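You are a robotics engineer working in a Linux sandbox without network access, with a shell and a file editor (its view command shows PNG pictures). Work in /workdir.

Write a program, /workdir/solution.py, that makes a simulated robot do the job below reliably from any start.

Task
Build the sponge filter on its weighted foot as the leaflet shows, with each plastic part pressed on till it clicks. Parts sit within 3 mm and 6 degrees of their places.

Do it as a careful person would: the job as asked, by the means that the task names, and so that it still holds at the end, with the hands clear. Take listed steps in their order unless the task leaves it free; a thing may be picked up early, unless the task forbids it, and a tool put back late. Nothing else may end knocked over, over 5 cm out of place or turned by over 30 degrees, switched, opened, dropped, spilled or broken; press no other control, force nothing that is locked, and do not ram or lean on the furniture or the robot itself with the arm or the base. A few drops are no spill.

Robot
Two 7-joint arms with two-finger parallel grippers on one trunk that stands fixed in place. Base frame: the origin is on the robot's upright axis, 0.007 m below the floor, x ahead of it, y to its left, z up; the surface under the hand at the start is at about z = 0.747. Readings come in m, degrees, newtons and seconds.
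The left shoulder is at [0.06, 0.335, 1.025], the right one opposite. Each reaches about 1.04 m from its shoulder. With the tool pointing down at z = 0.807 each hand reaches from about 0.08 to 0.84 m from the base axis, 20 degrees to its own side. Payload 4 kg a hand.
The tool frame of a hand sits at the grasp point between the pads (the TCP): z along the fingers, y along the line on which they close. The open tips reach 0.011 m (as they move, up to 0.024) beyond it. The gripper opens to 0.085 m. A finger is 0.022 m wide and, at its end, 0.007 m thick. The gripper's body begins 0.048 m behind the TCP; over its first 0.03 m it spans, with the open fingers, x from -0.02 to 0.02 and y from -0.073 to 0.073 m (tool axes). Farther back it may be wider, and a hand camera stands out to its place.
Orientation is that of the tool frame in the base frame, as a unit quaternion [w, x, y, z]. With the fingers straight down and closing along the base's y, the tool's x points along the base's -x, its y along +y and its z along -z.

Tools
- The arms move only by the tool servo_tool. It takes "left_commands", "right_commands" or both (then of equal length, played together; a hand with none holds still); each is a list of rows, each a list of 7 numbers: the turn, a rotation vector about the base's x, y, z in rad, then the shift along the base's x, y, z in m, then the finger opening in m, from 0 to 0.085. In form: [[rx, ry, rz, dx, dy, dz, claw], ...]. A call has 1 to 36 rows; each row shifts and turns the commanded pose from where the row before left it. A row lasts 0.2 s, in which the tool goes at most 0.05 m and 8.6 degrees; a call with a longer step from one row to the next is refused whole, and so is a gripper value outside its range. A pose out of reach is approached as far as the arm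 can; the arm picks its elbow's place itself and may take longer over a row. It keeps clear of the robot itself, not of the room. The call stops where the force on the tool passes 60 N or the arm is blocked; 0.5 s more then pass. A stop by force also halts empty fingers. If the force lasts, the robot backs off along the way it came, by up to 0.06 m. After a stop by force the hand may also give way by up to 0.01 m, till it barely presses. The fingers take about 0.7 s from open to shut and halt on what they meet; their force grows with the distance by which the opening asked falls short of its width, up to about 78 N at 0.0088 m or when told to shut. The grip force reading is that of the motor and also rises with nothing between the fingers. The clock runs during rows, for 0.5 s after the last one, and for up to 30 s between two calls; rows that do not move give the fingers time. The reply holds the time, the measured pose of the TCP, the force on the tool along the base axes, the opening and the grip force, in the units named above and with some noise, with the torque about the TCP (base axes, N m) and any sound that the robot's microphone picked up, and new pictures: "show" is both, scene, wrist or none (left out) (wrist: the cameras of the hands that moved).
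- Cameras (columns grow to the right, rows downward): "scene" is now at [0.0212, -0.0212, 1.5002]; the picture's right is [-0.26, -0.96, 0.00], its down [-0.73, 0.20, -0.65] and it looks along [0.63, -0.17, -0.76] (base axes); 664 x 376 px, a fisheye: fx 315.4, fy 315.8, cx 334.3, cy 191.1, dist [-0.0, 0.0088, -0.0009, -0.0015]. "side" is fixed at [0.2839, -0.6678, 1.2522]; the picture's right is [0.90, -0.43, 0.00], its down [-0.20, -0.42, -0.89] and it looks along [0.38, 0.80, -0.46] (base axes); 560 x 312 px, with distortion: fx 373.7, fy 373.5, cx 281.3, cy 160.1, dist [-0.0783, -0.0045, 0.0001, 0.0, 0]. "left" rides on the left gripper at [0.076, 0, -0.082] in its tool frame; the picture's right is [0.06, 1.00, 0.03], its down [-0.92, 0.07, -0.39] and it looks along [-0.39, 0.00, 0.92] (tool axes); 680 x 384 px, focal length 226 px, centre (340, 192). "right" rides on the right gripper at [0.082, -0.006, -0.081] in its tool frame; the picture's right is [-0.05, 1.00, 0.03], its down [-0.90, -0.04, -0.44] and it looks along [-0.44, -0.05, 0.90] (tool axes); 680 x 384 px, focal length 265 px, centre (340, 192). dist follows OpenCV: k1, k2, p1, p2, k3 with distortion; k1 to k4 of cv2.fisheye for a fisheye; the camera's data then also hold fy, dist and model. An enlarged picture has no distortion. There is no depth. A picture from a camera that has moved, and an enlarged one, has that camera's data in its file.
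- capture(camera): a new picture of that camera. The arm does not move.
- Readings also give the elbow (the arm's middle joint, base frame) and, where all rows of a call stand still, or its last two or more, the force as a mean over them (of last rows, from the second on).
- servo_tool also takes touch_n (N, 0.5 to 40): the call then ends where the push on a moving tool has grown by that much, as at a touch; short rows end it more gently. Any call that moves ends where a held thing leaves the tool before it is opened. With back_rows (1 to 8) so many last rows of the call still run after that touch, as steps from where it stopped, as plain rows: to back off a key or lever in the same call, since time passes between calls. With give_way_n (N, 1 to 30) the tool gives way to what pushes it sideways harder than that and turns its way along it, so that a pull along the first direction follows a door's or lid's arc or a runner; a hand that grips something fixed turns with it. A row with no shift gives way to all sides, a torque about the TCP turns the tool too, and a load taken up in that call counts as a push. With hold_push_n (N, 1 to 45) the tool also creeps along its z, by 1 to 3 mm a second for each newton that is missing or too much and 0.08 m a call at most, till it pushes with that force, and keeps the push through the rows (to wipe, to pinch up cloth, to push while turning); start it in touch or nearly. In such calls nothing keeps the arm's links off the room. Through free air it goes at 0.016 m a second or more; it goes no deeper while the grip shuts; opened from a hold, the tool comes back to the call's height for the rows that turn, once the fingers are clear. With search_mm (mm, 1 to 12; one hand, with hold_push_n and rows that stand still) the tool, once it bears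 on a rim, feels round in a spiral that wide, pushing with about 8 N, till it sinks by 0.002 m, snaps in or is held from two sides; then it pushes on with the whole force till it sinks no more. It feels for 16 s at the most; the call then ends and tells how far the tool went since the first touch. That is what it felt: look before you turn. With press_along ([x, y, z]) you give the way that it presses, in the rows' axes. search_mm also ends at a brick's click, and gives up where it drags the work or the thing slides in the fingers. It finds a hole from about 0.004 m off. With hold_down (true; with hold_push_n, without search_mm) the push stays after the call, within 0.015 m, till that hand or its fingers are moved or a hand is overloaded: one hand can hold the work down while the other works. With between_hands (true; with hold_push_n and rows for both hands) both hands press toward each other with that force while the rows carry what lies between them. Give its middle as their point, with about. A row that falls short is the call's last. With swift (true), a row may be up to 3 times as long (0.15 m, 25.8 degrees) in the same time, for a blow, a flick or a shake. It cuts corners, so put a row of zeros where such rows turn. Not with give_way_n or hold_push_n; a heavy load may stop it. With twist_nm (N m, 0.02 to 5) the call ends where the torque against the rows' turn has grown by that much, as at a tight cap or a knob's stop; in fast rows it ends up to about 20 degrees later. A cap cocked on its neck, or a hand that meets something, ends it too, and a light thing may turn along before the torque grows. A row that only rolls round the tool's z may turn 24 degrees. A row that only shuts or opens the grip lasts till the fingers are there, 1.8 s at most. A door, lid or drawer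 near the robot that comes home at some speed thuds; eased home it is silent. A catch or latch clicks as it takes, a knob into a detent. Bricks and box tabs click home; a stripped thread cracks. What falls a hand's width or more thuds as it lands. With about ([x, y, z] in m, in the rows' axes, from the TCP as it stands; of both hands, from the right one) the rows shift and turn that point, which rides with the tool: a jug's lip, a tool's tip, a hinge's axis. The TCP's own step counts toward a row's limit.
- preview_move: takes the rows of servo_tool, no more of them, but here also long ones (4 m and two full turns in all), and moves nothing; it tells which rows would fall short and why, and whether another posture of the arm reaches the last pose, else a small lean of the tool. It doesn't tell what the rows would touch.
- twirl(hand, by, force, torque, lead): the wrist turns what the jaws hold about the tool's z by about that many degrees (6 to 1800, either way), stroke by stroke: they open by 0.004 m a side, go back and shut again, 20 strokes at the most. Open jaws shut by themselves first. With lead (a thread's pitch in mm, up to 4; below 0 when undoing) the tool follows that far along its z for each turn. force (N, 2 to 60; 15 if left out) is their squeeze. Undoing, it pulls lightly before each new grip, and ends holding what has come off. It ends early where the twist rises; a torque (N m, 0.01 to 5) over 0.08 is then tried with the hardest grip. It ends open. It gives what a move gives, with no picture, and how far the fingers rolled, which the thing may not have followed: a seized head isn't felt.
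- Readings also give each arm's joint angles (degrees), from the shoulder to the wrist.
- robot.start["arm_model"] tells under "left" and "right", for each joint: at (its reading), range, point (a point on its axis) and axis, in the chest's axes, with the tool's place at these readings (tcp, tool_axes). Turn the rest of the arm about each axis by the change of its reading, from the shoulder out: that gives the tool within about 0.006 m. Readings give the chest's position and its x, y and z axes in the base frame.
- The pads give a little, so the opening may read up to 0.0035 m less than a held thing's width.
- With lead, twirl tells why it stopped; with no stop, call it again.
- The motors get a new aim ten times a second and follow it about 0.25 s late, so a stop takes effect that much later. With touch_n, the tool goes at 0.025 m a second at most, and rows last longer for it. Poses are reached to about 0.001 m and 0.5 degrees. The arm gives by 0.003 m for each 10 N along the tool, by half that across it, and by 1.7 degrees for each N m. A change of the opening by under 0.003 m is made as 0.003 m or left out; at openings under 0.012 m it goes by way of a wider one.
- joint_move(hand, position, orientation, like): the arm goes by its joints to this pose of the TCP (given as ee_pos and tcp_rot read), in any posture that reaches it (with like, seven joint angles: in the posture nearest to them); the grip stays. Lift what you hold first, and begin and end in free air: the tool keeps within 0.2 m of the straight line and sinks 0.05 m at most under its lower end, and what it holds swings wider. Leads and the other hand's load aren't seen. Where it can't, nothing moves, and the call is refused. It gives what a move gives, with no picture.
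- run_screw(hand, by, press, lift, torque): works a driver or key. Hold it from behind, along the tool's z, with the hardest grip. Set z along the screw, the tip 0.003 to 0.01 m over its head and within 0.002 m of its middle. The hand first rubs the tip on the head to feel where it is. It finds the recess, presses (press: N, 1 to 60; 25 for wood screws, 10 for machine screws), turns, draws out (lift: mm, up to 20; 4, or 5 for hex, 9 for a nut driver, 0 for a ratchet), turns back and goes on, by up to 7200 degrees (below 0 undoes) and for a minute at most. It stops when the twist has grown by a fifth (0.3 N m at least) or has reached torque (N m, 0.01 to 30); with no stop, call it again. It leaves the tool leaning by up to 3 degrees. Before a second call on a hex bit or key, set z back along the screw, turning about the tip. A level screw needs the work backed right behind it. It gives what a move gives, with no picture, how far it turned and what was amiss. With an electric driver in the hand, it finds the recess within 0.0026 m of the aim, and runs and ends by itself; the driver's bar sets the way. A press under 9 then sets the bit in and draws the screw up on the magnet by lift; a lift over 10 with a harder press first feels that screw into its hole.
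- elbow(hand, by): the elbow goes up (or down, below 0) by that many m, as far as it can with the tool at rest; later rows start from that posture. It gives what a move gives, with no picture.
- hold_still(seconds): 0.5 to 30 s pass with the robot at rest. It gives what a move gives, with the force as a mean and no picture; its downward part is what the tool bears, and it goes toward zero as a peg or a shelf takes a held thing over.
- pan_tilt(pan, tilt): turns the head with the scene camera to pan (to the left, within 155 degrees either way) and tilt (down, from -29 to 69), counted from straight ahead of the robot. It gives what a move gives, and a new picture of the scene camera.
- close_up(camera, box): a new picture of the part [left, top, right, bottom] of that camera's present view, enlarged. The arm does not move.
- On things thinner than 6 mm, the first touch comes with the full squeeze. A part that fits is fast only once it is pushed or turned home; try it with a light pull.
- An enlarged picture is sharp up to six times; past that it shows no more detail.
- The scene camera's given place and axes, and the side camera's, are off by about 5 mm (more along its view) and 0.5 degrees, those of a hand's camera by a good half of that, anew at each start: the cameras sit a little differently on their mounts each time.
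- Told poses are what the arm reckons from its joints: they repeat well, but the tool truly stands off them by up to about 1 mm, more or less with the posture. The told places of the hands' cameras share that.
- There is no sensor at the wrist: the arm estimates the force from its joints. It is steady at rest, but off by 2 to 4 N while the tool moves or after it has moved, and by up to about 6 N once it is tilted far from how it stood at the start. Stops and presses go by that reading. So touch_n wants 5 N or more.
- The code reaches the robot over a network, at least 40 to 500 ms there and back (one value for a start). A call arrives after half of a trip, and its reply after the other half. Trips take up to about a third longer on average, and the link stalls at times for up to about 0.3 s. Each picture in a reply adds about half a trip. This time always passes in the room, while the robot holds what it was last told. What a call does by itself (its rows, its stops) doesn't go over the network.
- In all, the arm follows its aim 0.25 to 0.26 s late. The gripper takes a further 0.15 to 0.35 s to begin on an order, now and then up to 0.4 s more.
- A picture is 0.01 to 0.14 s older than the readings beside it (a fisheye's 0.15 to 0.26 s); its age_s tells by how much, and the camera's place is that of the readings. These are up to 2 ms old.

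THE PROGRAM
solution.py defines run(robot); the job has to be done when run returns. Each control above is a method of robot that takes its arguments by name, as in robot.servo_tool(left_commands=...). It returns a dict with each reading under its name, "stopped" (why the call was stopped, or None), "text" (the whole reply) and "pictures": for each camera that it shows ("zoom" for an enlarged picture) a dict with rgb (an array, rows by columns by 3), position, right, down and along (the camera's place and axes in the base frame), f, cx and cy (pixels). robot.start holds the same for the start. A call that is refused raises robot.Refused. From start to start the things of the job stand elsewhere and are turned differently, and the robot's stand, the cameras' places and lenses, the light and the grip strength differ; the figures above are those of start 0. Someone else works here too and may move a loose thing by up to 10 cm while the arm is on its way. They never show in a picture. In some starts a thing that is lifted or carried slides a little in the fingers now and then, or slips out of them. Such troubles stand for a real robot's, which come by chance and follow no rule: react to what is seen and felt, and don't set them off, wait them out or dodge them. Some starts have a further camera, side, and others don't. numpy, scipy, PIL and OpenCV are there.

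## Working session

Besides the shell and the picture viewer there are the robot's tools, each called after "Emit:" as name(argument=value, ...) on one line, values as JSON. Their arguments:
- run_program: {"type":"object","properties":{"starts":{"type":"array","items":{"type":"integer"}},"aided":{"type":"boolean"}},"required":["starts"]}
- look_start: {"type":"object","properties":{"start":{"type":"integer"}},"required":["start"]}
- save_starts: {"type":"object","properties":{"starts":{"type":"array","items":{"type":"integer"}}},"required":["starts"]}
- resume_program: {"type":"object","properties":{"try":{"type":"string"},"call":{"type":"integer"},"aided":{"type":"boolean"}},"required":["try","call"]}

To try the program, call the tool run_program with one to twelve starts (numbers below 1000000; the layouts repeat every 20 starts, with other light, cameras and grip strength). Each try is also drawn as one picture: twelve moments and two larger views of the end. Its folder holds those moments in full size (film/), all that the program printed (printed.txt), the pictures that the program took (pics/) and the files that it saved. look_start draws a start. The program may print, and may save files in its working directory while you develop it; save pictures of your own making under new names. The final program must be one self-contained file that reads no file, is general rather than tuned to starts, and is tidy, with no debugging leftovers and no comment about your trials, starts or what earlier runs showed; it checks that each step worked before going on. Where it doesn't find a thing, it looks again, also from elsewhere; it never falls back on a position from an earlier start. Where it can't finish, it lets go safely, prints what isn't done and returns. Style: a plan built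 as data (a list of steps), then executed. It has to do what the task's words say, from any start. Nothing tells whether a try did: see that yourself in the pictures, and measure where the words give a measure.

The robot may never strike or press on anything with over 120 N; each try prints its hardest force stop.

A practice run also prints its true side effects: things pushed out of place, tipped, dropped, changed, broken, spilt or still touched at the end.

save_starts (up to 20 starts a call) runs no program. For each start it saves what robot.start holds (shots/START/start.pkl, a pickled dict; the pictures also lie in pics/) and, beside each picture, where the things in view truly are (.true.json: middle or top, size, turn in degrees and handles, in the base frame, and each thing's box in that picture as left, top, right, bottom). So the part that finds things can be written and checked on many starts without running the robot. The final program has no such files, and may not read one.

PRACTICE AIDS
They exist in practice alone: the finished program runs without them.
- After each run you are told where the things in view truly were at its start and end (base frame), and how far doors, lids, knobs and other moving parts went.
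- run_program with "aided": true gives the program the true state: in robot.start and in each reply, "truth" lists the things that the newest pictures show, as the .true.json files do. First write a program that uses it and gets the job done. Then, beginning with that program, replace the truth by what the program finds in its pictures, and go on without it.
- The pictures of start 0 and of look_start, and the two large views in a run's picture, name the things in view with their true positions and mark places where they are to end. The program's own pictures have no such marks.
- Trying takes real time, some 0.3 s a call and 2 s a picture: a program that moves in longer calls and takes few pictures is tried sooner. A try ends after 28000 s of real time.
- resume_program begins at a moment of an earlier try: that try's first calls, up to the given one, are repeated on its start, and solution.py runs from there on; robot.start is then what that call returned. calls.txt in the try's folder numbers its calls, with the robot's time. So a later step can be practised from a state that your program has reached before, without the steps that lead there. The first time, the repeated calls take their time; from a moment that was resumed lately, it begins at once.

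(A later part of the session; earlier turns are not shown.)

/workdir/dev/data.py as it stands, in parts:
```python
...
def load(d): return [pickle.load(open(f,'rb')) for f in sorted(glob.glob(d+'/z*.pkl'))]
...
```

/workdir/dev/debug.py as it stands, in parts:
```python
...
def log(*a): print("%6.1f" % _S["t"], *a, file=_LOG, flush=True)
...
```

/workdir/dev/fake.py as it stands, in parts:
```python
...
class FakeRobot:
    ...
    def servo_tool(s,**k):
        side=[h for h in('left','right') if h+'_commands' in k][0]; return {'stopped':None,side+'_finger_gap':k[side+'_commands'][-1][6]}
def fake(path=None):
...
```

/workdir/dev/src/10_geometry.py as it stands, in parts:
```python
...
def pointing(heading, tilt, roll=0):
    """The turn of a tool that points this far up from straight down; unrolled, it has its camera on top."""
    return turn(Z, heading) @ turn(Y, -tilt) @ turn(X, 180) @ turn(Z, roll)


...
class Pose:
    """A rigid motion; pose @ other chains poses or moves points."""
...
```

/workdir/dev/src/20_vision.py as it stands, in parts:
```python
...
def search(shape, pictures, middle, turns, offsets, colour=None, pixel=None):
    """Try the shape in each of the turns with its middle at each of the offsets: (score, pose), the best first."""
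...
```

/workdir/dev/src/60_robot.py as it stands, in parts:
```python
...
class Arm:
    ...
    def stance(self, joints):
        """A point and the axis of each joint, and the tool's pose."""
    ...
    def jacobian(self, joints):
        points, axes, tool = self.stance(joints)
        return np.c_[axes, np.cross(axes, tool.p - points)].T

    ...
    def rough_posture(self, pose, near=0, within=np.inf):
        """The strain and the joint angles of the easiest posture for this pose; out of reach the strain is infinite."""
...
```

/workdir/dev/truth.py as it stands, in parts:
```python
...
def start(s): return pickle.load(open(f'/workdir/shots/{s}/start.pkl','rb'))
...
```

View /workdir/v/a.png

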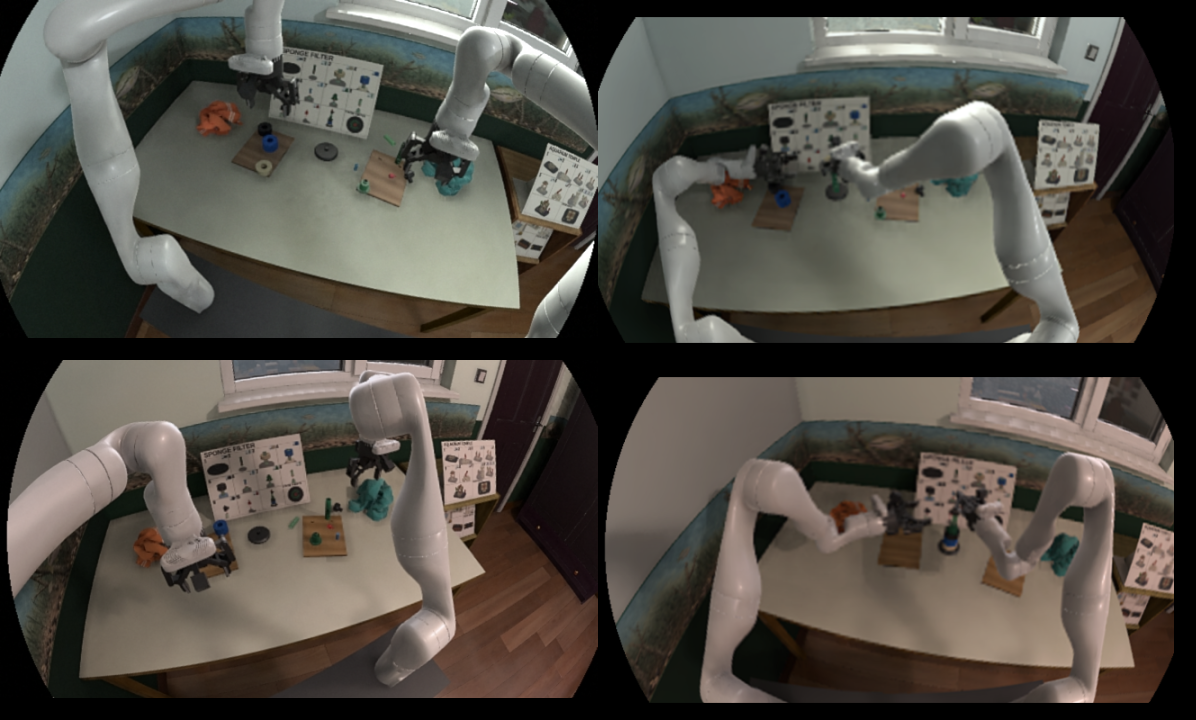

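```bash
cd /workdir && for s in 26 21 28 31 33; do echo "## $s"; awk '/TURN OVER/{f=1} f' runs/028_start$s/log.txt | grep -vE ' follow True| pegs | map | measured' | awk '/ held /{exit} {print}' | cut -c1-170 | { [ $s = 26 ] && sed -n 1,48p || grep -E "GRASP|pop|pressed|!" ; }; done; grep -n "servo" runs/028_start26/calls.txt | awk '{if ($2-p>5 && $1+0>700) print; p=$2}' | tail -8
```

```text
## 26
1258.0  TURN OVER
1262.3    jm right [ 657. -523.  996.] [-17.  23.   7. 114.  43. -16.  -9.] 
1266.6    jm right [ 625. -310.  904.] [-30.  59.   0. 109.  82. -83. -12.] 
1266.6  GRASP lift tube left cost 1.7 w 20/34 in tool [-21.7   0.    3.1] pick tilt 80 roll -0 place tilt 100 hd -50 0.9s 80
1271.5    jm left [577. 275. 930.] [  7.  19.   0. 122.  20.   2.   0.] 
1274.9    jm left [ 360.  440. 1050.] [ -2. -13.  14. 120.   5.  52.  -6.] 
1280.3    jm right [ 674. -264.  971.] [-19.  52.   7.  89.  93. -83. -38.] 
1282.4    jm right [ 722. -217.  971.] [-11.  60.  12.  60. 102. -91. -58.] 
1295.3    jm left [ 740.  264. 1072.] [12. 23.  7. 99. 26.  4. 72.] 
1300.0    jm left [ 721. -200.  970.] [ 28.  58.   0.  79.  47. -45. 149.] 
1300.0  again 0.72 [-0.5 -1.1  1. ] err[-0.6  0.7  0.8] tilt 179.3/179 d081
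1304.3  again 0.73 [ 0.6 -0.7  0.9] err[-0.  -0.   1.6] tilt 179.3/179 d082
1308.0    pr [-0.1  0.  -0.1] [0. 0. 0.] [-2.1 -1.9  0.7] 0.0296 85.7
1308.8    pr [-0.2  0.  -0.1] [ 0.1 -0.1  0. ] [-2.8 -2.1  3.3] 0.0296 85.9
1309.6    pr [-0.1  0.1 -0.1] [-0.   0.1  0.2] [-2.1 -1.7  7.4] 0.0296 86.0
1310.4    pr [-0.5  0.  -0.3] [ 0.1 -0.2  0.1] [-1.8 -0.9 10.8] 0.0296 85.7
1311.2    pr [-0.4  0.  -0.3] [ 0.1 -0.   0.2] [-2.3 -0.9 14.8] 0.0296 85.4
1312.0    pr [-0.5 -0.1 -0.3] [ 0.1 -0.1  0. ] [-1.1  0.4 19.1] 0.0296 85.9
1312.8    pr [-0.4  0.  -0.3] [ 0.1 -0.   0.2] [-2.5 -0.4 22.4] 0.0296 85.7
1313.7    pr [-0.5  0.  -0.3] [0.1 0.  0.1] [-2.  -0.8 27.3] 0.0296 85.6
1314.5    pr [-0.4  0.  -0.4] [0.2 0.1 0.1] [-3.1 -1.4 31. ] 0.0296 86.3
1315.3    pr [-0.5  0.  -0.4] [ 0.1  0.1 -0. ] [-2.1 -0.4 34.2] 0.0296 85.5
1317.5    pr [-0.4 -0.1 -0.4] [0.2 0.2 0. ] [-1.5 -0.4 34.1] 0.0296 85.9
1322.6    ! servo_tool stopped in row 20 (left hand): the arm was blocked; the comm heard None
1322.6    pr [0.2 0.9 0. ] [-0.2  0.4  0.1] [-0.8 -1.   0.8] 0.0296 85.8
1324.8    pr [-0.5  0.2 -0.5] [ 0.2  0.  -0.1] [-0.8 -0.6 -0.1] 0.0296 85.2
1326.0    pr [-0.5  0.2 -0.5] [ 0.2  0.  -0.1] [-0.7 -0.6 -0.1] 0.0296 85.9
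1326.0  pressed 0.4 of 6.0
1330.8 SETBACK the lift tube does not come off
1333.5  TURN OVER
1338.4    jm right [ 625. -310.  904.] [-27.  60.   6. 109.  80. -88. -12.] 
1338.4  GRASP lift tube left cost 1.8 w 20/34 in tool [-23.6   0.    8.7] pick tilt 80 roll 0 place tilt 100 hd -45 0.9s 83
1344.2    jm left [ 740.  301. 1077.] [ 5. 22.  2. 98. 27.  6. 70.] 
1348.5    jm left [ 360.  440. 1050.] [-19. -12.   1. 120.   0.  52.   0.] 
1350.3 SETBACK there is no room for the hand at the filter
1352.8  TURN OVER
1354.0    jm right [ 625. -310.  904.] [-27.  60.   6. 109.  80. -88. -12.] 
1354.0  GRASP lift tube left cost 1.8 w 20/34 in tool [-23.6   0.    8.7] pick tilt 80 roll 0 place tilt 100 hd -45 0.9s 84
1356.5    jm left [ 360.  440. 1050.] [-19. -12.   1. 120.   0.  52.   0.] 
1356.5 SETBACK there is no room for the hand at the filter
1359.1  TURN OVER
1360.2    jm right [ 625. -310.  904.] [-27.  60.   6. 109.  80. -88. -12.] 
1360.2  GRASP lift tube left cost 1.8 w 20/34 in tool [-23.6   0.    8.7] pick tilt 80 roll 0 place tilt 100 hd -45 0.9s 85
1362.8    jm left [ 360.  440. 1050.] [-19. -12.   1. 120.   0.  52.   0.] 
1362.8 SETBACK there is no room for the hand at the filter
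1365.3  TURN OVER
1366.5    jm right [ 625. -310.  904.] [-27.  60.   6. 109.  80. -88. -12.] 
1366.5  GRASP lift tube left cost 1.8 w 20/34 in tool [-23.6   0.    8.7] pick tilt 80 roll 0 place tilt 100 hd -45 0.9s 86
## 21
1492.8  GRASP lift tube right cost 1.9 w 20/34 in tool [-15.8   0.    7.1] pick tilt 80 roll 0 place tilt 100 hd 55 1.2s 101
1545.6    ! servo_tool None heard pop
1546.7  pressed 4.5 of 6.0
## 28
1737.4  GRASP lift tube right cost 1.7 w 20/34 in tool [-23.6   0.    8.7] pick tilt 80 roll 0 place tilt 100 hd 50 1.0s 101
1785.4    ! servo_tool None heard pop
1786.7  pressed 0.1 of 6.0
## 31
1756.5  GRASP lift tube right cost 1.7 w 20/34 in tool [-23.6   0.    8.7] pick tilt 80 roll -0 place tilt 100 hd 50 1.1s 93
1809.5    ! servo_tool None heard pop
1811.0  pressed 0.1 of 6.0
## 33
1389.4  GRASP lift tube left cost 1.9 w 20/34 in tool [-15.8   0.    7.1] pick tilt 80 roll 0 place tilt 100 hd -55 1.4s 85
1440.0    ! servo_tool None heard pop
1441.2  pressed 0.3 of 6.0
786:786 1235.4 s servo_tool
796:796 1253.9 s servo_tool
806:806 1276.5 s servo_tool
810:810 1287.0 s servo_tool
817:817 1301.3 s servo_tool
834:834 1322.6 s servo_tool
848:848 1350.3 s servo_tool
855:855 1357.9 s servo_tool
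```

```bash
cd /workdir && cat dev/probe.py dev/probe_head.py; sed -n 817,836p runs/028_start26/calls.txt | tr '\n' ';'
```

```text
"""usage: probe.py START scene.pkl FIRST_STEP_INDEX [extra.py]  -> solution.py for resume_program"""
import pickle,glob,sys,numpy as np
st=pickle.load(open('/workdir/shots/%s/start.pkl'%sys.argv[1],'rb'))
def plain(o):
    if isinstance(o,dict): return {k:plain(v) for k,v in o.items() if k!='rgb'}
    if isinstance(o,(list,tuple,np.ndarray)): return [plain(v) for v in o]
    return o.item() if hasattr(o,'item') else o
keep=plain({k:st[k] for k in st if k in ('arm_model','chest axes','chest position','pictures') or k.endswith(('ee_pos','tcp_rot'))})
sc=pickle.load(open(sys.argv[2],'rb'))[0]
s="\n\n\n".join(open(f).read().strip("\n") for f in sorted(glob.glob('/workdir/dev/src/*.py')))+"\n"
s=s.replace("build_plan(RINGS), 0\n","build_plan(RINGS), %s\n"%sys.argv[3])
s+=open('/workdir/dev/debug.py').read()+"\nKEEP=%r\nSC=%r\n"%(keep,plain({k:sc[k] for k in('level','foot','leaflet','built')}))+'''
_bi = Builder.__init__
def _bi2(s, robot):
    now = dict(robot.start); robot.start.update(KEEP); _bi(s, robot); s.link.readings.update(now)
    for h in s.hands: h.opening = round(float(h.reading("finger_gap")), 3)
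Builder.__init__ = _bi2
def _begin(s):
    sc = s.scene; sc.level, sc.foot, sc.leaflet = SC["level"], Pose(*SC["foot"]), Pose(*SC["leaflet"])
    sc.built = {PARTS[k]: Pose(*v) for k, v in SC["built"].items()}; sc.fast = [t for t in sc.built if t not in RINGS and t is not STONE]
    for h in s.hands: h.grip(WIDE_OPEN); h.calibrate()
    return RINGS
Surveyor.begin = _begin
'''
if len(sys.argv)>4: s+=open(sys.argv[4]).read()
compile(s,'s','exec'); open('/workdir/solution.py','w').write(s)
import pickle,glob,sys
st=pickle.load(open('/workdir/shots/%s/start.pkl'%sys.argv[1],'rb'))
import numpy as np
def plain(o):
    if isinstance(o,dict): return {k:plain(v) for k,v in o.items() if k!='rgb'}
    if isinstance(o,(list,tuple,np.ndarray)): return [plain(v) for v in o]
    return o.item() if hasattr(o,'item') else o
keep=plain({k:st[k] for k in ('arm_model','chest axes','chest position','pictures')})
s="\n\n\n".join(open(f).read().strip("\n") for f in sorted(glob.glob('/workdir/dev/src/*.py')))+"\n"
open('/workdir/solution.py','w').write(s+"\nKEEP=%r\n"%keep+open(sys.argv[2]).read())
817 1301.3 s servo_tool;818 1304.3 s servo_tool;819 1304.4 s capture;820 1304.6 s close_up;821 1305.6 s servo_tool;822 1307.2 s servo_tool;823 1308.0 s servo_tool;824 1308.8 s servo_tool;825 1309.6 s servo_tool;826 1310.4 s servo_tool;827 1311.2 s servo_tool;828 1312.0 s servo_tool;829 1312.8 s servo_tool;830 1313.7 s servo_tool;831 1314.5 s servo_tool;832 1315.3 s servo_tool;833 1317.5 s servo_tool;834 1322.6 s servo_tool;835 1324.8 s servo_tool;836 1326.0 s servo_tool;
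```

Emit:
save_starts(starts=[26])

```text
shots/26: start.pkl, pics/000_scene.true.json, pics/000_right.true.json, pics/000_left.true.json, pics/000_side.true.json
```

```bash
cd /workdir && cat > solution.py <<'EOF'
import numpy as np
def run(robot):
    def show(tag,r): print(tag,r["time"],r["stopped"],r.get("heard"),[(r[s+"_ee_pos"],r[s+"_contact_force"],r[s+"_finger_gap"]) for s in("left","right")],flush=True)
    show("start",robot.start); z0=robot.start["left_ee_pos"][2]
    row=lambda dz:[0,0,0,0,0,dz,0]
    for tag,rows in (("36 zeros",[row(0)]*36),("rise2",[row(0)]*22+[row(.002)]*14),("rise5",[row(0)]*22+[row(.005)]*14)):
        r=robot.servo_tool(left_commands=rows,hold_push_n=45,press_along=[0,0,1]); show(tag,r); print(r["text"][:500])
        if r["left_ee_pos"][2]>z0+.02: break
        show("preload",robot.servo_tool(right_commands=[row(-.005)]*6))
EOF
```

```text
(no output)
```

Emit:
resume_program(try="028_start26", call=833)

```text
start 26: the program ran to its end; ended at 1347 s after 6 calls; force stops 0; side effects: sf lid is still touched; sf tube is still touched; picture: runs/030_start26/film.png
truly, at the start (base frame, m): weighted filter foot middle [0.724, -0.208, 0.758], turned -114.0 degrees; ceramic ring middle [0.748, 0.049, 0.763], turned 49.0 degrees; coarse sponge middle [0.818, -0.08, 0.771], turned -135.0 degrees; fine sponge middle [0.661, -0.044, 0.767], turned 58.0 degrees; air stone middle [0.556, -0.462, 0.768], turned 84.0 degrees; slotted core middle [0.672, -0.489, 0.803], turned -78.0 degrees; sponge cap middle [0.588, -0.385, 0.774], turned 100.0 degrees; lift tube middle [0.714, -0.358, 0.754], turned 34.0 degrees; outlet spout middle [0.699, -0.557, 0.756], turned -140.0 degrees; air inlet middle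 [0.615, -0.469, 0.761], turned -155.0 degrees; tube board middle [0.604, -0.429, 0.753], turned -117.0 degrees; teal t-shirt middle [0.668, -0.729, 0.779], its own corners (two of the hem, then the upper outer ends) [[0.68, -0.793, 0.746], [0.644, -0.733, 0.746], [0.7, -0.628, 0.746], [0.711, -0.713, 0.745]], the middle of its top edge [0.692, -0.718, 0.821], 17% lying open
truly, at the end (base frame, m): weighted filter foot middle [0.723, -0.206, 0.76], turned -115.0 degrees; ceramic ring middle [0.723, -0.206, 0.772], turned 48.0 degrees; coarse sponge middle [0.723, -0.206, 0.8], turned -140.0 degrees; fine sponge middle [0.724, -0.204, 0.832], turned 58.0 degrees; air stone middle [0.726, -0.203, 0.859], turned 59.0 degrees; slotted core middle [0.724, -0.205, 0.812], turned -37.0 degrees; sponge cap middle [0.725, -0.203, 0.868], turned 103.0 degrees; lift tube middle [0.725, -0.201, 0.907], turned -69.0 degrees; outlet spout middle [0.516, -0.095, 0.764], turned 119.0 degrees; air inlet middle [0.614, -0.468, 0.762], turned 116.0 degrees; sponge filter leaflet middle [0.937, -0.294, 0.877], turned -101.0 degrees; sponge board middle [0.725, -0.016, 0.749], turned -97.0 degrees; tube board middle [0.604, -0.429, 0.753], turned -117.0 degrees
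the measured one None [([0.7196, -0.2012, 0.9174], [-0.1, 2.7, -0.6], 0.0199), ([0.721, -0.217, 0.875], [0.4, -0.8, -1.2], 0.0296)]
time: 1327.0
left_ee_pos: [0.7196, -0.2012, 0.9174]
left_tcp_rot: [0.527, 0.386, 0.689, -0.312]
left_contact_force: [-0.1, 2.7, -0.6]
left_mean force: [10.69, -4.83, -7.64]
left_wrist_torque: [0.55, 0.04, 0.14]
left_finger_gap: 0.0199
left_gripper_force: 85.9
left_joint angles: [29.3, 60.9, 2.5, 77.4, 48.4, -43.9, 146.0]
left_elbow: [0.383, 0.1549, 1.229]
right_ee_pos: [0.721, -0.217, 0.875]
right_tcp_rot: [-0.369, 0.628, 0.527, 0.437]
right_contact_force: [0.4, -0.8, -1.2]
right_mean force: [-5
preload 1328.8 None None [([0.7191, -0.2016, 0.9155], [3.4, -0.7, -0.4], 0.0199), ([0.7207, -0.2174, 0.873], [-12.6, -7.2, 37.3], 0.0296)]
rise2 1337.1 stopped in row 36 (left hand): the arm was blocked; the commanded pose is now the measured one None [([0.7212, -0.1968, 0.9179], [0.0, 3.1, -1.0], 0.0195), ([0.7222, -0.2138, 0.8746], [0.8, 0.0, -2.1], 0.0296)]
time: 1337.1
left_ee_pos: [0.7212, -0.1968, 0.9179]
left_tcp_rot: [0.494, 0.39, 0.717, -0.299]
left_contact_force: [0.0, 3.1, -1.0]
left_wrist_torque: [0.61, -0.01, -0.01]
left_finger_gap: 0.0195
left_gripper_force: 85.8
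left_joint angles: [29.2, 58.8, 2.4, 76.0, 56.1, -37.7, 137.2]
left_elbow: [0.377, 0.1591, 1.2429]
right_ee_pos: [0.7222, -0.2138, 0.8746]
right_tcp_rot: [-0.38, 0.617, 0.526, 0.446]
right_contact_force: [0.8, 0.0, -2.1]
right_wrist_torque: [0.62, 0.46, -0.09]
right_finger_gap: 
preload 1338.9 None None [([0.7213, -0.1987, 0.9167], [4.5, -2.2, -0.3], 0.0191), ([0.7225, -0.2157, 0.8727], [-11.9, -4.8, 36.8], 0.0296)]
rise5 1345.6 stopped in row 31 (left hand): the arm was blocked; the commanded pose is now the measured one None [([0.7229, -0.1937, 0.9197], [-0.2, 0.4, -3.8], 0.0195), ([0.7233, -0.2115, 0.8749], [2.1, -0.7, -1.5], 0.03)]
time: 1345.6
left_ee_pos: [0.7229, -0.1937, 0.9197]
left_tcp_rot: [0.461, 0.395, 0.741, -0.285]
left_contact_force: [-0.2, 0.4, -3.8]
left_wrist_torque: [0.53, 0.03, 0.23]
left_finger_gap: 0.0195
left_gripper_force: 85.4
left_joint angles: [29.0, 57.2, 1.6, 73.6, 67.6, -31.9, 125.2]
left_elbow: [0.372, 0.1629, 1.2529]
right_ee_pos: [0.7233, -0.2115, 0.8749]
right_tcp_rot: [-0.393, 0.606, 0.522, 0.453]
right_contact_force: [2.1, -0.7, -1.5]
right_wrist_torque: [0.7, 0.67, -0.03]
right_finger_gap:
preload 1347.4 None None [([0.7223, -0.1953, 0.9179], [2.8, -2.3, -0.6], 0.0195), ([0.7232, -0.2128, 0.8727], [-10.0, -6.2, 35.8], 0.03)]
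```

```bash
cd /workdir && head -5 runs/030_start26/printed.txt | cut -c1-400; ls runs | tail -3; ls runs/02[3-6]_start9/printed.txt; cat runs/024_start9/printed.txt | cut -c1-200 | head -30
```

```text
start 1318.7 None None [([0.7199, -0.2018, 0.9147], [-0.6, 3.9, 2.5], 0.0199), ([0.7212, -0.2173, 0.8732], [-2.7, -0.9, 34.6], 0.0296)]
36 zeros 1327.0 stopped in row 36 (left hand): the arm was blocked; the commanded pose is now the measured one None [([0.7196, -0.2012, 0.9174], [-0.1, 2.7, -0.6], 0.0199), ([0.721, -0.217, 0.875], [0.4, -0.8, -1.2], 0.0296)]
time: 1327.0
left_ee_pos: [0.7196, -0.2012, 0.9174]
left_tcp_rot: [0.527, 0.386, 0.689, -0.312]
028_start31
028_start33
030_start26
runs/023_start9/printed.txt
runs/024_start9/printed.txt
runs/025_start9/printed.txt
runs/026_start9/printed.txt
start L [604.8  90.9 871.4] [-5.6 -2.7  2.8] R [613.8  73.2 914.4] [2.3 2.  0.9] None None
give [ 0.5 -0.4  0. ] [1.  0.8 8. ]
every row is in reach
every row is in reach
held L [604.7  91.  871.3] [-4.2 -2.5 43. ] R [613.7  73.3 914.4] [3.5 2.3 0.8] None None
0 L [604.7  91.  871.3] [-4.4 -2.2 43. ] R [613.7  73.2 914.3] [ 3.4  1.4 -2.5] None None
    [  4.8  71.8 -11.9  57.1 -69.1  82.2 -53.1]
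1 L [604.7  91.  871.3] [-4.7 -1.9 43.5] R [613.9  73.3 914.4] [  2.    1.3 -12.1] None None
    [  4.9  71.8 -11.9  57.  -69.   82.3 -53.3]
2 L [604.8  91.2 871.3] [-4.8 -1.7 43.7] R [613.9  73.5 914.4] [  1.9  -0.2 -19.4] None None
    [  4.9  71.7 -11.9  57.1 -69.   82.1 -53.3]
3 L [604.7  91.1 871.3] [-5.  -1.7 43.5] R [613.9  73.3 914.4] [  2.3  -0.2 -18.9] None None
    [  4.8  71.8 -12.   57.2 -69.   82.2 -53.2]
4 L [604.8  91.1 871.3] [-5.5 -1.7 43.2] R [613.9  73.4 914.4] [  3.4  -2.3 -19.2] None None
    [  4.8  71.9 -12.   56.8 -68.9  82.3 -53.4]
time: 1100.7
left_ee_pos: [0.6048, 0.0911, 0.8713]
left_tcp_rot: [0.264, 0.727, -0.375, 0.511]
left_contact_force: [-5.5, -1.7, 43.2]
left_wrist_torque: [0.05, -0.65, 0.72]
left_finger_gap: 0.0295
left_gripper_force: 57.9
left_joint angles: [-1.1, 51.5, -1.6, 119.8, 57.5, -64.2, -7.2]
left_elbow: [0.3891, 0.3417, 1.287]
right_ee_pos: [0.6139, 0.0734, 0.9144]
right_tcp_rot: [-0.389, 0.608, -0.465, -0.512]
right_contact_force: [3.4, -2.3, -19.2]
right_wrist_torque: [-0.31, -0.07, -0.19]
right_finger_gap: 0.02
right_gripper_force: 57.7
```

```bash
cd /workdir && sed -n 6,22p runs/030_start26/printed.txt | cut -c1-200; tail -25 runs/024_start9/solution.py; cat > solution.py <<'EOF'
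import numpy as np
def run(robot):
    def show(tag,r): print(tag,str(r["stopped"])[:50],r.get("heard"),r["left_ee_pos"],r["left_contact_force"],r.get("left_mean force"),r["left_wrist_torque"],r["right_ee_pos"][2],r["right_contact_force"][2],flush=True)
    row=lambda dz:[0,0,0,0,0,dz,0]
    for k in range(9):
        r=robot.servo_tool(left_commands=[row(.004)]); show(k,r)
EOF
```

```text
left_contact_force: [-0.1, 2.7, -0.6]
left_mean force: [10.69, -4.83, -7.64]
left_wrist_torque: [0.55, 0.04, 0.14]
left_finger_gap: 0.0199
left_gripper_force: 85.9
left_joint angles: [29.3, 60.9, 2.5, 77.4, 48.4, -43.9, 146.0]
left_elbow: [0.383, 0.1549, 1.229]
right_ee_pos: [0.721, -0.217, 0.875]
right_tcp_rot: [-0.369, 0.628, 0.527, 0.437]
right_contact_force: [0.4, -0.8, -1.2]
right_mean force: [-5
preload 1328.8 None None [([0.7191, -0.2016, 0.9155], [3.4, -0.7, -0.4], 0.0199), ([0.7207, -0.2174, 0.873], [-12.6, -7.2, 37.3], 0.0296)]
rise2 1337.1 stopped in row 36 (left hand): the arm was blocked; the commanded pose is now the measured one None [([0.7212, -0.1968, 0.9179], [0.0, 3.1, -1.0], 0.0195), ([0.7222, -0.2138, 0.8746], [0.
time: 1337.1
left_ee_pos: [0.7212, -0.1968, 0.9179]
left_tcp_rot: [0.494, 0.39, 0.717, -0.299]
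left_contact_force: [0.0, 3.1, -1.0]
def _bi2(s, robot):
    now = dict(robot.start); robot.start.update(KEEP); _bi(s, robot); s.link.readings.update(now)
    for h in s.hands: h.opening = round(float(h.reading("finger_gap")), 3)
Builder.__init__ = _bi2
def _begin(s):
    sc = s.scene; sc.level, sc.foot, sc.leaflet = SC["level"], Pose(*SC["foot"]), Pose(*SC["leaflet"])
    sc.built = {PARTS[k]: Pose(*v) for k, v in SC["built"].items()}; sc.fast = [t for t in sc.built if t not in RINGS and t is not STONE]
    for h in s.hands: h.grip(WIDE_OPEN); h.calibrate()
    return RINGS
Surveyor.begin = _begin
def run(robot):
    b = Builder(robot); L, R = b.hands; L.opening = 0; R.opening = 0.015
    def st(tag, r=None): print(tag, "L", L.pose.p / MM, L.reading("contact_force"), "R", R.pose.p / MM, R.reading("contact_force"), r and r.get("stopped"), r and r.get("heard"))
    st("start")
    point = np.array([0.612, 0.08, 0.866])
    g = -R.arm.give(R.joints, point - R.pose.p); print("give", np.degrees(g[:3]) * 10, g[3:] * 1e4)
    print(robot.preview_move(right_commands=[[*(g * 4), 0.015]] * 12)["text"][:600])
    print(robot.preview_move(right_commands=[[0, 0, 0, 0, 0, 0.004, 0.015]] * 12)["text"][:600])
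    L.bear(point, 6 * MM, 50, lasting=True); st("held")
    R.grip(0)
    for k in range(12):
        r = R.servo([g * 4]); st(k, r); print("   ", R.joints)
        if k in (4,): print(r["text"][:700])
        if r["stopped"]: break
    r = b.link.call("hold_still", seconds=1); st("after", r)
```

Emit:
resume_program(try="028_start26", call=833)

```text
start 26: the program ran to its end; ended at 1327 s after 9 calls; force stops 0; side effects: sf lid is still touched; sf tube is still touched; picture: runs/031_start26/film.png
truly, at the start (base frame, m): weighted filter foot middle [0.724, -0.208, 0.758], turned -114.0 degrees; ceramic ring middle [0.748, 0.049, 0.763], turned 49.0 degrees; coarse sponge middle [0.818, -0.08, 0.771], turned -135.0 degrees; fine sponge middle [0.661, -0.044, 0.767], turned 58.0 degrees; air stone middle [0.556, -0.462, 0.768], turned 84.0 degrees; slotted core middle [0.672, -0.489, 0.803], turned -78.0 degrees; sponge cap middle [0.588, -0.385, 0.774], turned 100.0 degrees; lift tube middle [0.714, -0.358, 0.754], turned 34.0 degrees; outlet spout middle [0.699, -0.557, 0.756], turned -140.0 degrees; air inlet middle [0.615, -0.469, 0.761], turned -155.0 degrees; tube board middle [0.604, -0.429, 0.753], turned -117.0 degrees; teal t-shirt middle [0.668, -0.729, 0.779], its own corners (two of the hem, then the upper outer ends) [[0.68, -0.793, 0.746], [0.644, -0.733, 0.746], [0.7, -0.628, 0.746], [0.711, -0.713, 0.745]], the middle of its top edge [0.692, -0.718, 0.821], 17% lying open
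truly, at the end (base frame, m): weighted filter foot middle [0.723, -0.207, 0.759], turned -114.0 degrees; ceramic ring middle [0.723, -0.208, 0.771], turned 49.0 degrees; coarse sponge middle [0.723, -0.208, 0.799], turned -139.0 degrees; fine sponge middle [0.723, -0.208, 0.831], turned 59.0 degrees; sponge cap middle [0.724, -0.207, 0.867], turned 104.0 degrees; lift tube middle [0.724, -0.208, 0.906], turned -86.0 degrees; outlet spout middle [0.516, -0.095, 0.764], turned 119.0 degrees; air inlet middle [0.614, -0.468, 0.762], turned 116.0 degrees; sponge filter leaflet middle [0.937, -0.294, 0.877], turned -101.0 degrees; sponge board middle [0.725, -0.016, 0.749], turned -97.0 degrees; tube board middle [0.604, -0.429, 0.753], turned -117.0 degrees
0 None None [0.7199, -0.2017, 0.9147] [1.0, 1.5, -3.7] None [0.48, -0.09, 0.22] 0.8732 35.0
1 None None [0.72, -0.2017, 0.9147] [1.4, 0.7, -4.8] None [0.44, -0.18, 0.21] 0.8732 35.1
2 None None [0.72, -0.2017, 0.9147] [2.3, 0.1, -5.0] None [0.38, -0.28, 0.21] 0.8732 35.1
3 None None [0.72, -0.2018, 0.9147] [2.7, 0.8, -5.1] None [0.35, -0.37, 0.22] 0.8731 35.1
4 None None [0.72, -0.2017, 0.9147] [4.1, -1.1, -5.6] None [0.25, -0.48, 0.23] 0.8732 35.3
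5 None None [0.7201, -0.2017, 0.9148] [4.9, -1.7, -5.9] None [0.22, -0.57, 0.24] 0.8732 35.2
6 None None [0.7201, -0.2018, 0.9148] [5.0, -1.1, -5.6] None [0.2, -0.64, 0.23] 0.8731 35.3
7 stopped in row 1 (left hand): the arm was blocked; None [0.7207, -0.2019, 0.9159] [0.8, 2.6, 1.9] None [0.45, 0.11, -0.05] 0.8741 -1.6
8 None None [0.7208, -0.2012, 0.9154] [0.7, 2.4, -1.7] None [0.29, 0.04, 0.11] 0.8736 0.6
```

```bash
cd /workdir
cat > dev/snaps.py <<'EOF'
import re,glob,sys
for d in sorted(glob.glob('/workdir/runs/%s*'%sys.argv[1])):
    part=None; F=[]; out=[]
    for l in open(d+'/log.txt'):
        if '=====' in l: part=l.split()[-1]
        m=re.search(r' pr \[.*?\] \[.*?\] \[(.*?)\]',l)
        if m: F.append(float(m[1].split()[2]))
        if 'pressed' in l: F=[]
        if 'snap' in l: out.append('%s>%.0f'%(part,F[-1] if F else 0))
    print(d[-7:],*out)
EOF
python3 dev/snaps.py 028; python3 dev/snaps.py 02[0137]; for s in 21 28 31 33; do awk '/TURN OVER/{f=1} f' runs/028_start$s/log.txt | awk '/ again /{exit} {print}' | tail -1; done
```

```text
start20
start21 core>8 cap>35 tube>11 tube>8 spout>8 inlet>11
start23 core>15 cap>34 tube>16 spout>8 inlet>6
start24 core>8 cap>38 tube>8 spout>33 inlet>9
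start26 core>6 cap>12 tube>32
start27 core>26 cap>6 tube>12 spout>14 inlet>4
start28 core>5 cap>20 tube>16 tube>17 spout>27 inlet>12
start30
start31 core>34 cap>11 tube>20 tube>18 spout>35 inlet>14
start33 core>14 cap>4 tube>13 tube>8 spout>36 inlet>4
_start0 core>5
_start2 core>31 cap>25 tube>31 spout>33
_start3
_start5 core>9 cap>23 tube>18
_start7 core>17
_start9 core>21 cap>20 tube>24 spout>4 inlet>35
1522.3    jm right [594. 129. 956.] [ 10.  67. -11.  60. -73.  79. -55.] 
1762.5    jm right [725.  39. 964.] [   8.   54.   -6.   90. -119.   55.  -28.] 
1782.6    jm right [693.  28. 967.] [   7.   52.   -6.   97. -120.   58.  -25.] 
1418.4    jm left [601. -51. 957.] [  3.  65. -11.  65. -70.  83. -52.] Traceback (most recent call last):
  File "/workdir/dev/snaps.py", line 4, in <module>
    for l in open(d+'/log.txt'):
             ~~~~^^^^^^^^^^^^^^
FileNotFoundError: [Errno 2] No such file or directory: '/workdir/runs/021_start5/log.txt'
```

```bash
cd /workdir && python3 - <<'EOF'
import json,glob
for s in list(range(20))+list(range(100,120))+[26]:
    T={}
    for f in glob.glob('shots/%d/pics/*.true.json'%s):
        d=json.load(open(f)); d=d if isinstance(d,list) else d.get('things',d)
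        for t in d: T[t['name']]=t
    t=T.get('lift tube')
    if s==0: print(t)
    if t: print(s,t.get('turn'),t.get('tilt'),T.get('sponge filter leaflet',{}).get('turn'),end=' | ')
EOF
python3 -c "
import pickle;s=pickle.load(open('shots/0/start.pkl','rb'));print(s.keys());print(s['arm_model']['left'])"
```

```text
{'name': 'lift tube', 'centre': [0.764, -0.148, 0.766], 'size': [0.02, 0.02, 0.056], 'yaw': -17.0, 'tilt': 90, 'foot_top_z': [0.756, 0.776], 'box': [174, 255, 207, 270]}
0 None 90 None | 1 None 90 None | 2 None 90 None | 3 None 90 None | 4 None 90 None | 5 None 90 None | 6 None 90 None | 7 None 90 None | 8 None 90 None | 9 None 90 None | 10 None 90 None | 11 None 90 None | 12 None 90 None | 13 None 90 None | 14 None 90 None | 15 None 90 None | 16 None 90 None | 17 None 90 None | 18 None 90 None | 19 None 90 None | 100 None 90 None | 101 None 90 None | 102 None 90 None | 103 None 90 None | 104 None 90 None | 105 None 90 None | 106 None 90 None | 107 None 90 None | 108 None 90 None | 109 None 90 None | 110 None 90 None | 111 None 90 None | 112 None 90 None | 113 None 90 None | 114 None 90 None | 115 None 90 None | 116 None 90 None | 117 None 90 None | 118 None 90 None | 119 None 90 None | 26 None 90 None | dict_keys(['stopped', 'text', 'time', 'left_ee_pos', 'left_tcp_rot', 'left_contact_force', 'left_wrist_torque', 'left_finger_gap', 'left_gripper_force', 'left_joint angles', 'left_elbow', 'right_ee_pos', 'right_tcp_rot', 'right_contact_force', 'right_wrist_torque', 'right_finger_gap', 'right_gripper_force', 'right_joint angles', 'right_elbow', 'chest position', 'chest axes', 'head pan, tilt', 'pictures', 'arm_model'])
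{'at': [2.0, 31.78, -35.3, 73.65, 18.0, 80.02, 143.76], 'range': [[-175.0, 175.0], [-126.0, 126.0], [-175.0, 175.0], [2.0, 145.0], [-175.0, 175.0], [-117.0, 117.0], [-175.0, 175.0]], 'point': [[0.06, 0.33, -0.1284], [0.0602, 0.3354, 0.0], [0.1711, 0.3379, 0.1788], [0.2786, 0.3289, 0.3596], [0.4408, 0.2024, 0.3255], [0.5248, 0.1406, 0.3071], [0.5247, 0.1404, 0.1397]], 'axis': [[0.0, 0.0, -1.0], [0.0348, 0.9994, 0.0], [0.5263, -0.0183, 0.8501], [0.5193, 0.7986, -0.3043], [0.7942, -0.5825, -0.1731], [0.5914, 0.8064, 0.0], [0.0001, -0.0001, -1.0]], 'slides': [False, False, False, False, False, False, False], 'tcp': [0.5247, 0.1404, -0.0024], 'tool_axes': [[-1.0, 0.0002, -0.0001], [0.0002, 1.0, -0.0001], [0.0001, -0.0001, -1.0]]}
```

```bash
cd /workdir && cat > dev/torque.py <<'EOF'
def weight_torques(arm,joints):
    points,axes,tool=arm.stance(np.array(joints,float))
    sh,el,wr=points[1],points[3],points[5]
    masses=[(2,2.33,sh+.51*(el-sh)),(4,1.61,el+.505*(wr-el)),(6,2.23,wr+.15*tool.z)]
    g=np.array([sum(m*9.81*axes[j]@np.cross(c-points[j],Z) for n,m,c in masses if j<=n) for j in range(7)])
    return g,arm.jacobian(np.array(joints,float))[5]
EOF
cat > dev/e3.py <<'EOF'
exec(open('/workdir/dev/fake.py').read()); exec(open('/workdir/dev/torque.py').read())
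r,b,_=fake(); L,R=b.hands
for h,j,F in ((L,[29.3,61.5,2.5,78,46,-45,149],8),(R,[4.9,71.8,-11.9,57,-69,82.3,-53],20),(R,[10,72,-11,60,-73,79,-55],11),(R,[8,58,-6,90,-119,55,-28],18),(R,[7,56,-6,97,-120,58,-25],20)):
    g,l=weight_torques(h.arm,j); print(g,l*100,g+F*l)
import re
print('presses')
for d in sorted(glob.glob('runs/028*')):
    last={}; F=[]; side=None
    for l in open(d+'/log.txt'):
        m=re.search(r'jm (\w+) \[.*?\] \[(.*?)\]',l)
        if m: last[m[1]]=np.array(m[2].split(),float)
        m=re.search(r'GRASP .* (left|right) cost',l)
        if m: side=m[1]
        if 'PUSH' in l or 'TURN' in l: side=None; break
        m=re.search(r' pr \[.*?\] \[.*?\] \[(.*?)\]',l)
        if m: F.append(float(m[1].split()[2]))
        if 'pressed' in l:
            if side and max(F)>33:
                g,lv=weight_torques((L if side=='left' else R).arm,last[side]); print(d[-2:],max(F),g-max(F)*lv)
            F=[]
EOF
OMP_NUM_THREADS=1 python3 dev/e3.py
```

```text
[  0.  -27.1  -1.5  -8.8  -1.1  -2.7   0. ] [ -0.  -83.5 -13.1 -46.1 -10.8 -25.9   0. ] [  0.  -33.8  -2.6 -12.5  -2.   -4.8   0. ]
[  0.  -26.4  -5.1  -6.8  -2.5   1.9  -0. ] [  0.  -58.7 -34.8 -20.7 -24.1  18.3  -0. ] [  0.  -38.1 -12.1 -11.   -7.4   5.6  -0. ]
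[  0.  -26.3  -5.1  -6.7  -2.4   2.1  -0. ] [  0.  -59.8 -35.  -21.6 -22.9  19.6  -0. ] [  0.  -32.9  -8.9  -9.1  -4.9   4.2  -0. ]
[  0.  -24.5  -3.5  -7.1  -1.1   2.9  -0. ] [  0.  -70.7 -24.1 -36.5 -10.6  27.3  -0. ] [  0.  -37.2  -7.8 -13.6  -3.    7.8  -0. ]
[  0.  -23.3  -3.4  -6.3  -1.    3.   -0. ] [  0.  -66.8 -24.  -33.4  -9.2  28.2  -0. ] [  0.  -36.6  -8.2 -13.   -2.8   8.6  -0. ]
presses
21 35.2 [0.  2.7 2.3 7.1 0.7 6.8 0. ]
23 34.3 [0.  2.3 1.6 6.2 1.7 4.5 0. ]
24 38.3 [0.  3.1 3.3 5.6 4.3 3.9 0. ]
24 36.7 [ 0.   1.2  4.8  5.   3.6 -6.7 -0. ]
26 34.0 [ 0.  -1.1  4.8  3.5  3.  -6.6 -0. ]
26 33.6 [ 0.  -0.4  3.6  4.5  3.  -4.9 -0. ]
31 34.4 [0.  1.2 3.1 6.7 0.4 7.1 0. ]
31 37.2 [0.  2.7 4.  7.2 1.1 8.  0. ]
33 43.0 [ 0.   3.1  7.3  5.7 -0.2 10.   0. ]
```

```bash
cd /workdir && cat > dev/e3.py <<'EOF'
exec(open('/workdir/dev/fake.py').read()); exec(open('/workdir/dev/torque.py').read())
r,b,_=fake(); L,R=b.hands
LIM=np.array([35,35,35,35,11,11,11])
arm=R.arm
for x,y in ((.6,-.2),(.6,0),(.74,-.2),(.74,0),(.8,0)):
  for tilt in (80,45,10):
    res=[]
    for sw in range(-90,91,15):
        arm.SWIVELS=np.array([sw*1.])
        best=(0,)
        for hd in range(-60,121,15):
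            s,j=arm.rough_posture(Pose(pointing(hd,tilt),(x,y,.915)))
            if s<np.inf:
                g,l=weight_torques(arm,j); cap=(LIM-np.sign(l)*g)/np.maximum(abs(l),1e-6)
                best=max(best,(round(cap.min()),cap.argmin()+1,hd))
        res.append('%d:%s'%(sw,'/'.join(map(str,best))))
    print(x,y,tilt,*res)
EOF
OMP_NUM_THREADS=1 python3 dev/e3.py
```

```text
0.6 -0.2 80 -90:45/3/45 -75:46/3/45 -60:48/3/75 -45:42/6/30 -30:36/2/90 -15:30/6/75 0:29/6/75 15:30/6/-45 30:37/2/-60 45:42/5/0 60:50/3/-45 75:48/3/-15 90:47/3/-15
0.6 -0.2 45 -90:54/5/30 -75:58/3/30 -60:66/3/30 -45:71/2/60 -30:60/2/45 -15:44/2/45 0:34/2/45 15:42/2/-15 30:56/2/-15 45:65/6/-30 60:67/2/0 75:57/5/0 90:52/5/0
0.6 -0.2 10 -90:35/2/60 -75:38/2/45 -60:38/2/60 -45:37/2/45 -30:33/2/45 -15:29/2/45 0:27/2/30 15:28/2/15 30:31/2/15 45:34/2/15 60:36/2/0 75:36/2/-15 90:34/2/0
0.6 0 80 -90:40/3/90 -75:41/3/90 -60:44/3/90 -45:39/6/45 -30:31/2/90 -15:27/6/75 0:25/2/60 15:27/2/-15 30:29/6/15 45:37/6/15 60:45/5/15 75:43/3/-30 90:41/3/-30
0.6 0 45 -90:45/6/60 -75:46/6/60 -60:45/6/75 -45:41/6/60 -30:36/2/60 -15:29/2/60 0:25/2/45 15:28/2/15 30:34/2/15 45:40/6/0 60:43/2/15 75:44/2/15 90:42/6/0
0.6 0 10 -90:22/2/45 -75:22/2/75 -60:23/2/45 -45:22/2/60 -30:20/2/75 -15:19/2/60 0:18/2/60 15:18/2/60 30:19/2/45 45:20/2/45 60:21/2/45 75:21/2/45 90:21/2/30
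0.74 -0.2 80 -90:40/3/30 -75:41/3/30 -60:38/2/30 -45:33/2/30 -30:27/2/30 -15:22/2/45 0:20/2/30 15:22/2/-15 30:26/6/-15 45:29/2/0 60:37/6/-15 75:40/3/-15 90:38/3/-15
0.74 -0.2 45 -90:32/2/45 -75:33/2/45 -60:32/2/45 -45:30/2/30 -30:26/2/30 -15:22/2/30 0:20/2/15 15:21/2/0 30:24/2/0 45:28/2/0 60:31/2/-15 75:32/2/-15 90:31/2/-15
0.74 -0.2 10 -90:14/2/45 -75:15/2/30 -60:15/2/30 -45:14/2/45 -30:14/2/30 -15:13/2/45 0:13/2/30 15:13/2/30 30:13/2/30 45:14/2/0 60:14/2/15 75:14/2/15 90:14/2/0
0.74 0 80 -90:32/2/45 -75:30/2/45 -60:27/2/45 -45:23/2/60 -30:20/2/45 -15:17/2/45 0:15/2/45 15:16/2/15 30:19/2/15 45:23/2/0 60:27/2/0 75:30/2/0 90:33/2/0
0.74 0 45 -90:21/2/45 -75:22/2/45 -60:21/2/45 -45:20/2/45 -30:18/2/45 -15:15/2/45 0:14/2/45 15:15/2/30 30:17/2/15 45:19/2/15 60:20/2/15 75:21/2/15 90:20/2/15
0.74 0 10 -90:0 -75:0 -60:0 -45:0 -30:0 -15:0 0:0 15:0 30:0 45:0 60:0 75:0 90:0
0.8 0 80 -90:23/2/45 -75:22/2/45 -60:20/2/45 -45:17/2/45 -30:15/2/45 -15:13/2/45 0:12/2/30 15:13/2/15 30:14/2/15 45:17/2/0 60:19/2/0 75:21/2/0 90:23/2/0
0.8 0 45 -90:14/2/45 -75:15/2/45 -60:14/2/45 -45:13/2/45 -30:12/2/45 -15:11/2/45 0:11/2/30 15:11/2/30 30:12/2/15 45:13/2/15 60:14/2/15 75:14/2/15 90:14/2/15
0.8 0 10 -90:0 -75:0 -60:0 -45:0 -30:0 -15:0 0:0 15:0 30:0 45:0 60:0 75:0 90:0
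```

```bash
cd /workdir && cat > solution.py <<'EOF'
import numpy as np
from scipy.spatial.transform import Rotation
def run(robot):
    def show(tag,r): print(tag,str(r["stopped"])[:50],r.get("heard"),r["left_ee_pos"],r["left_contact_force"],r["left_wrist_torque"],r["left_finger_gap"],r["right_ee_pos"],r["right_contact_force"][2],flush=True)
    R=Rotation.from_quat(np.roll(robot.start["left_tcp_rot"],-1)).as_matrix(); z0=robot.start["left_ee_pos"][2]
    show("up",robot.servo_tool(left_commands=[[0,0,0,0,0,.004,0]]*3))
    for name,axis,deg in (("twist",np.array([0,0,1.]),12),("rock",R[:,2],6),("rock",R[:,2],12)):
        for k in (1,-2,1):
            r=robot.servo_tool(left_commands=[[*(axis*np.radians(deg)*k/6),0,0,0,0]]*6,about=[.004,-.006,-.03]); show(name,r)
            if r["left_ee_pos"][2]>z0+.008: return
EOF
```

```text
(no output)
```

Emit:
resume_program(try="028_start26", call=833)

```text
start 26: the program ran to its end; ended at 1336 s after 10 calls; force stops 0; side effects: sf lid is still touched; sf tube is still touched; picture: runs/032_start26/film.png
truly, at the start (base frame, m): weighted filter foot middle [0.724, -0.208, 0.758], turned -114.0 degrees; ceramic ring middle [0.748, 0.049, 0.763], turned 49.0 degrees; coarse sponge middle [0.818, -0.08, 0.771], turned -135.0 degrees; fine sponge middle [0.661, -0.044, 0.767], turned 58.0 degrees; air stone middle [0.556, -0.462, 0.768], turned 84.0 degrees; slotted core middle [0.672, -0.489, 0.803], turned -78.0 degrees; sponge cap middle [0.588, -0.385, 0.774], turned 100.0 degrees; lift tube middle [0.714, -0.358, 0.754], turned 34.0 degrees; outlet spout middle [0.699, -0.557, 0.756], turned -140.0 degrees; air inlet middle [0.615, -0.469, 0.761], turned -155.0 degrees; tube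 board middle [0.604, -0.429, 0.753], turned -117.0 degrees; teal t-shirt middle [0.668, -0.729, 0.779], its own corners (two of the hem, then the upper outer ends) [[0.68, -0.793, 0.746], [0.644, -0.733, 0.746], [0.7, -0.628, 0.746], [0.711, -0.713, 0.745]], the middle of its top edge [0.692, -0.718, 0.821], 17% lying open
truly, at the end (base frame, m): weighted filter foot middle [0.723, -0.208, 0.758], turned -113.0 degrees; ceramic ring middle [0.723, -0.209, 0.77], turned 50.0 degrees; coarse sponge middle [0.723, -0.209, 0.798], turned -138.0 degrees; fine sponge middle [0.723, -0.209, 0.83], turned 59.0 degrees; sponge cap middle [0.723, -0.208, 0.867], turned 102.0 degrees; lift tube middle [0.723, -0.208, 0.906], turned -82.0 degrees; outlet spout middle [0.516, -0.095, 0.764], turned 119.0 degrees; air inlet middle [0.614, -0.468, 0.762], turned 116.0 degrees; sponge filter leaflet middle [0.937, -0.294, 0.877], turned -101.0 degrees; sponge board middle [0.725, -0.016, 0.749], turned -97.0 degrees; tube board middle [0.604, -0.429, 0.753], turned -117.0 degrees
up None None [0.7199, -0.2017, 0.9147] [3.0, -0.2, -5.2] [0.33, -0.3, 0.22] 0.0199 [0.7211, -0.2172, 0.8732] 35.2
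twist None None [0.7186, -0.2025, 0.9147] [5.4, 0.7, -7.0] [0.14, -0.31, -0.1] 0.0199 [0.7211, -0.2172, 0.8732] 35.9
twist None None [0.7213, -0.201, 0.9151] [2.0, 0.8, -4.2] [0.74, -0.15, 0.27] 0.0199 [0.7211, -0.2171, 0.873] 34.1
twist None None [0.7197, -0.2015, 0.9147] [1.6, 4.9, -4.1] [0.67, -0.12, -0.01] 0.0199 [0.7212, -0.2171, 0.873] 35.6
rock None None [0.7178, -0.2027, 0.9151] [5.7, 4.8, -3.8] [-0.2, 1.38, -0.05] 0.0199 [0.7206, -0.2177, 0.8727] 34.5
rock None None [0.722, -0.2002, 0.9156] [-0.7, 5.3, -5.4] [1.52, -1.61, -0.04] 0.0203 [0.7227, -0.2167, 0.8733] 34.7
rock None None [0.7197, -0.2015, 0.9154] [5.2, 4.4, -5.2] [0.4, 0.01, -0.36] 0.0199 [0.7211, -0.2175, 0.8727] 35.9
rock None None [0.7161, -0.2041, 0.9163] [7.2, 3.1, -3.9] [-0.82, 2.03, 0.12] 0.0211 [0.7194, -0.2184, 0.8729] 36.1
rock None None [0.7246, -0.1991, 0.9185] [-2.4, 2.8, -8.8] [1.53, -1.99, 0.12] 0.0215 [0.724, -0.2159, 0.8732] 34.6
rock None None [0.72, -0.202, 0.9186] [4.1, 3.3, -6.7] [0.62, 0.15, -0.2] 0.0195 [0.7214, -0.2174, 0.8723] 33.9
```

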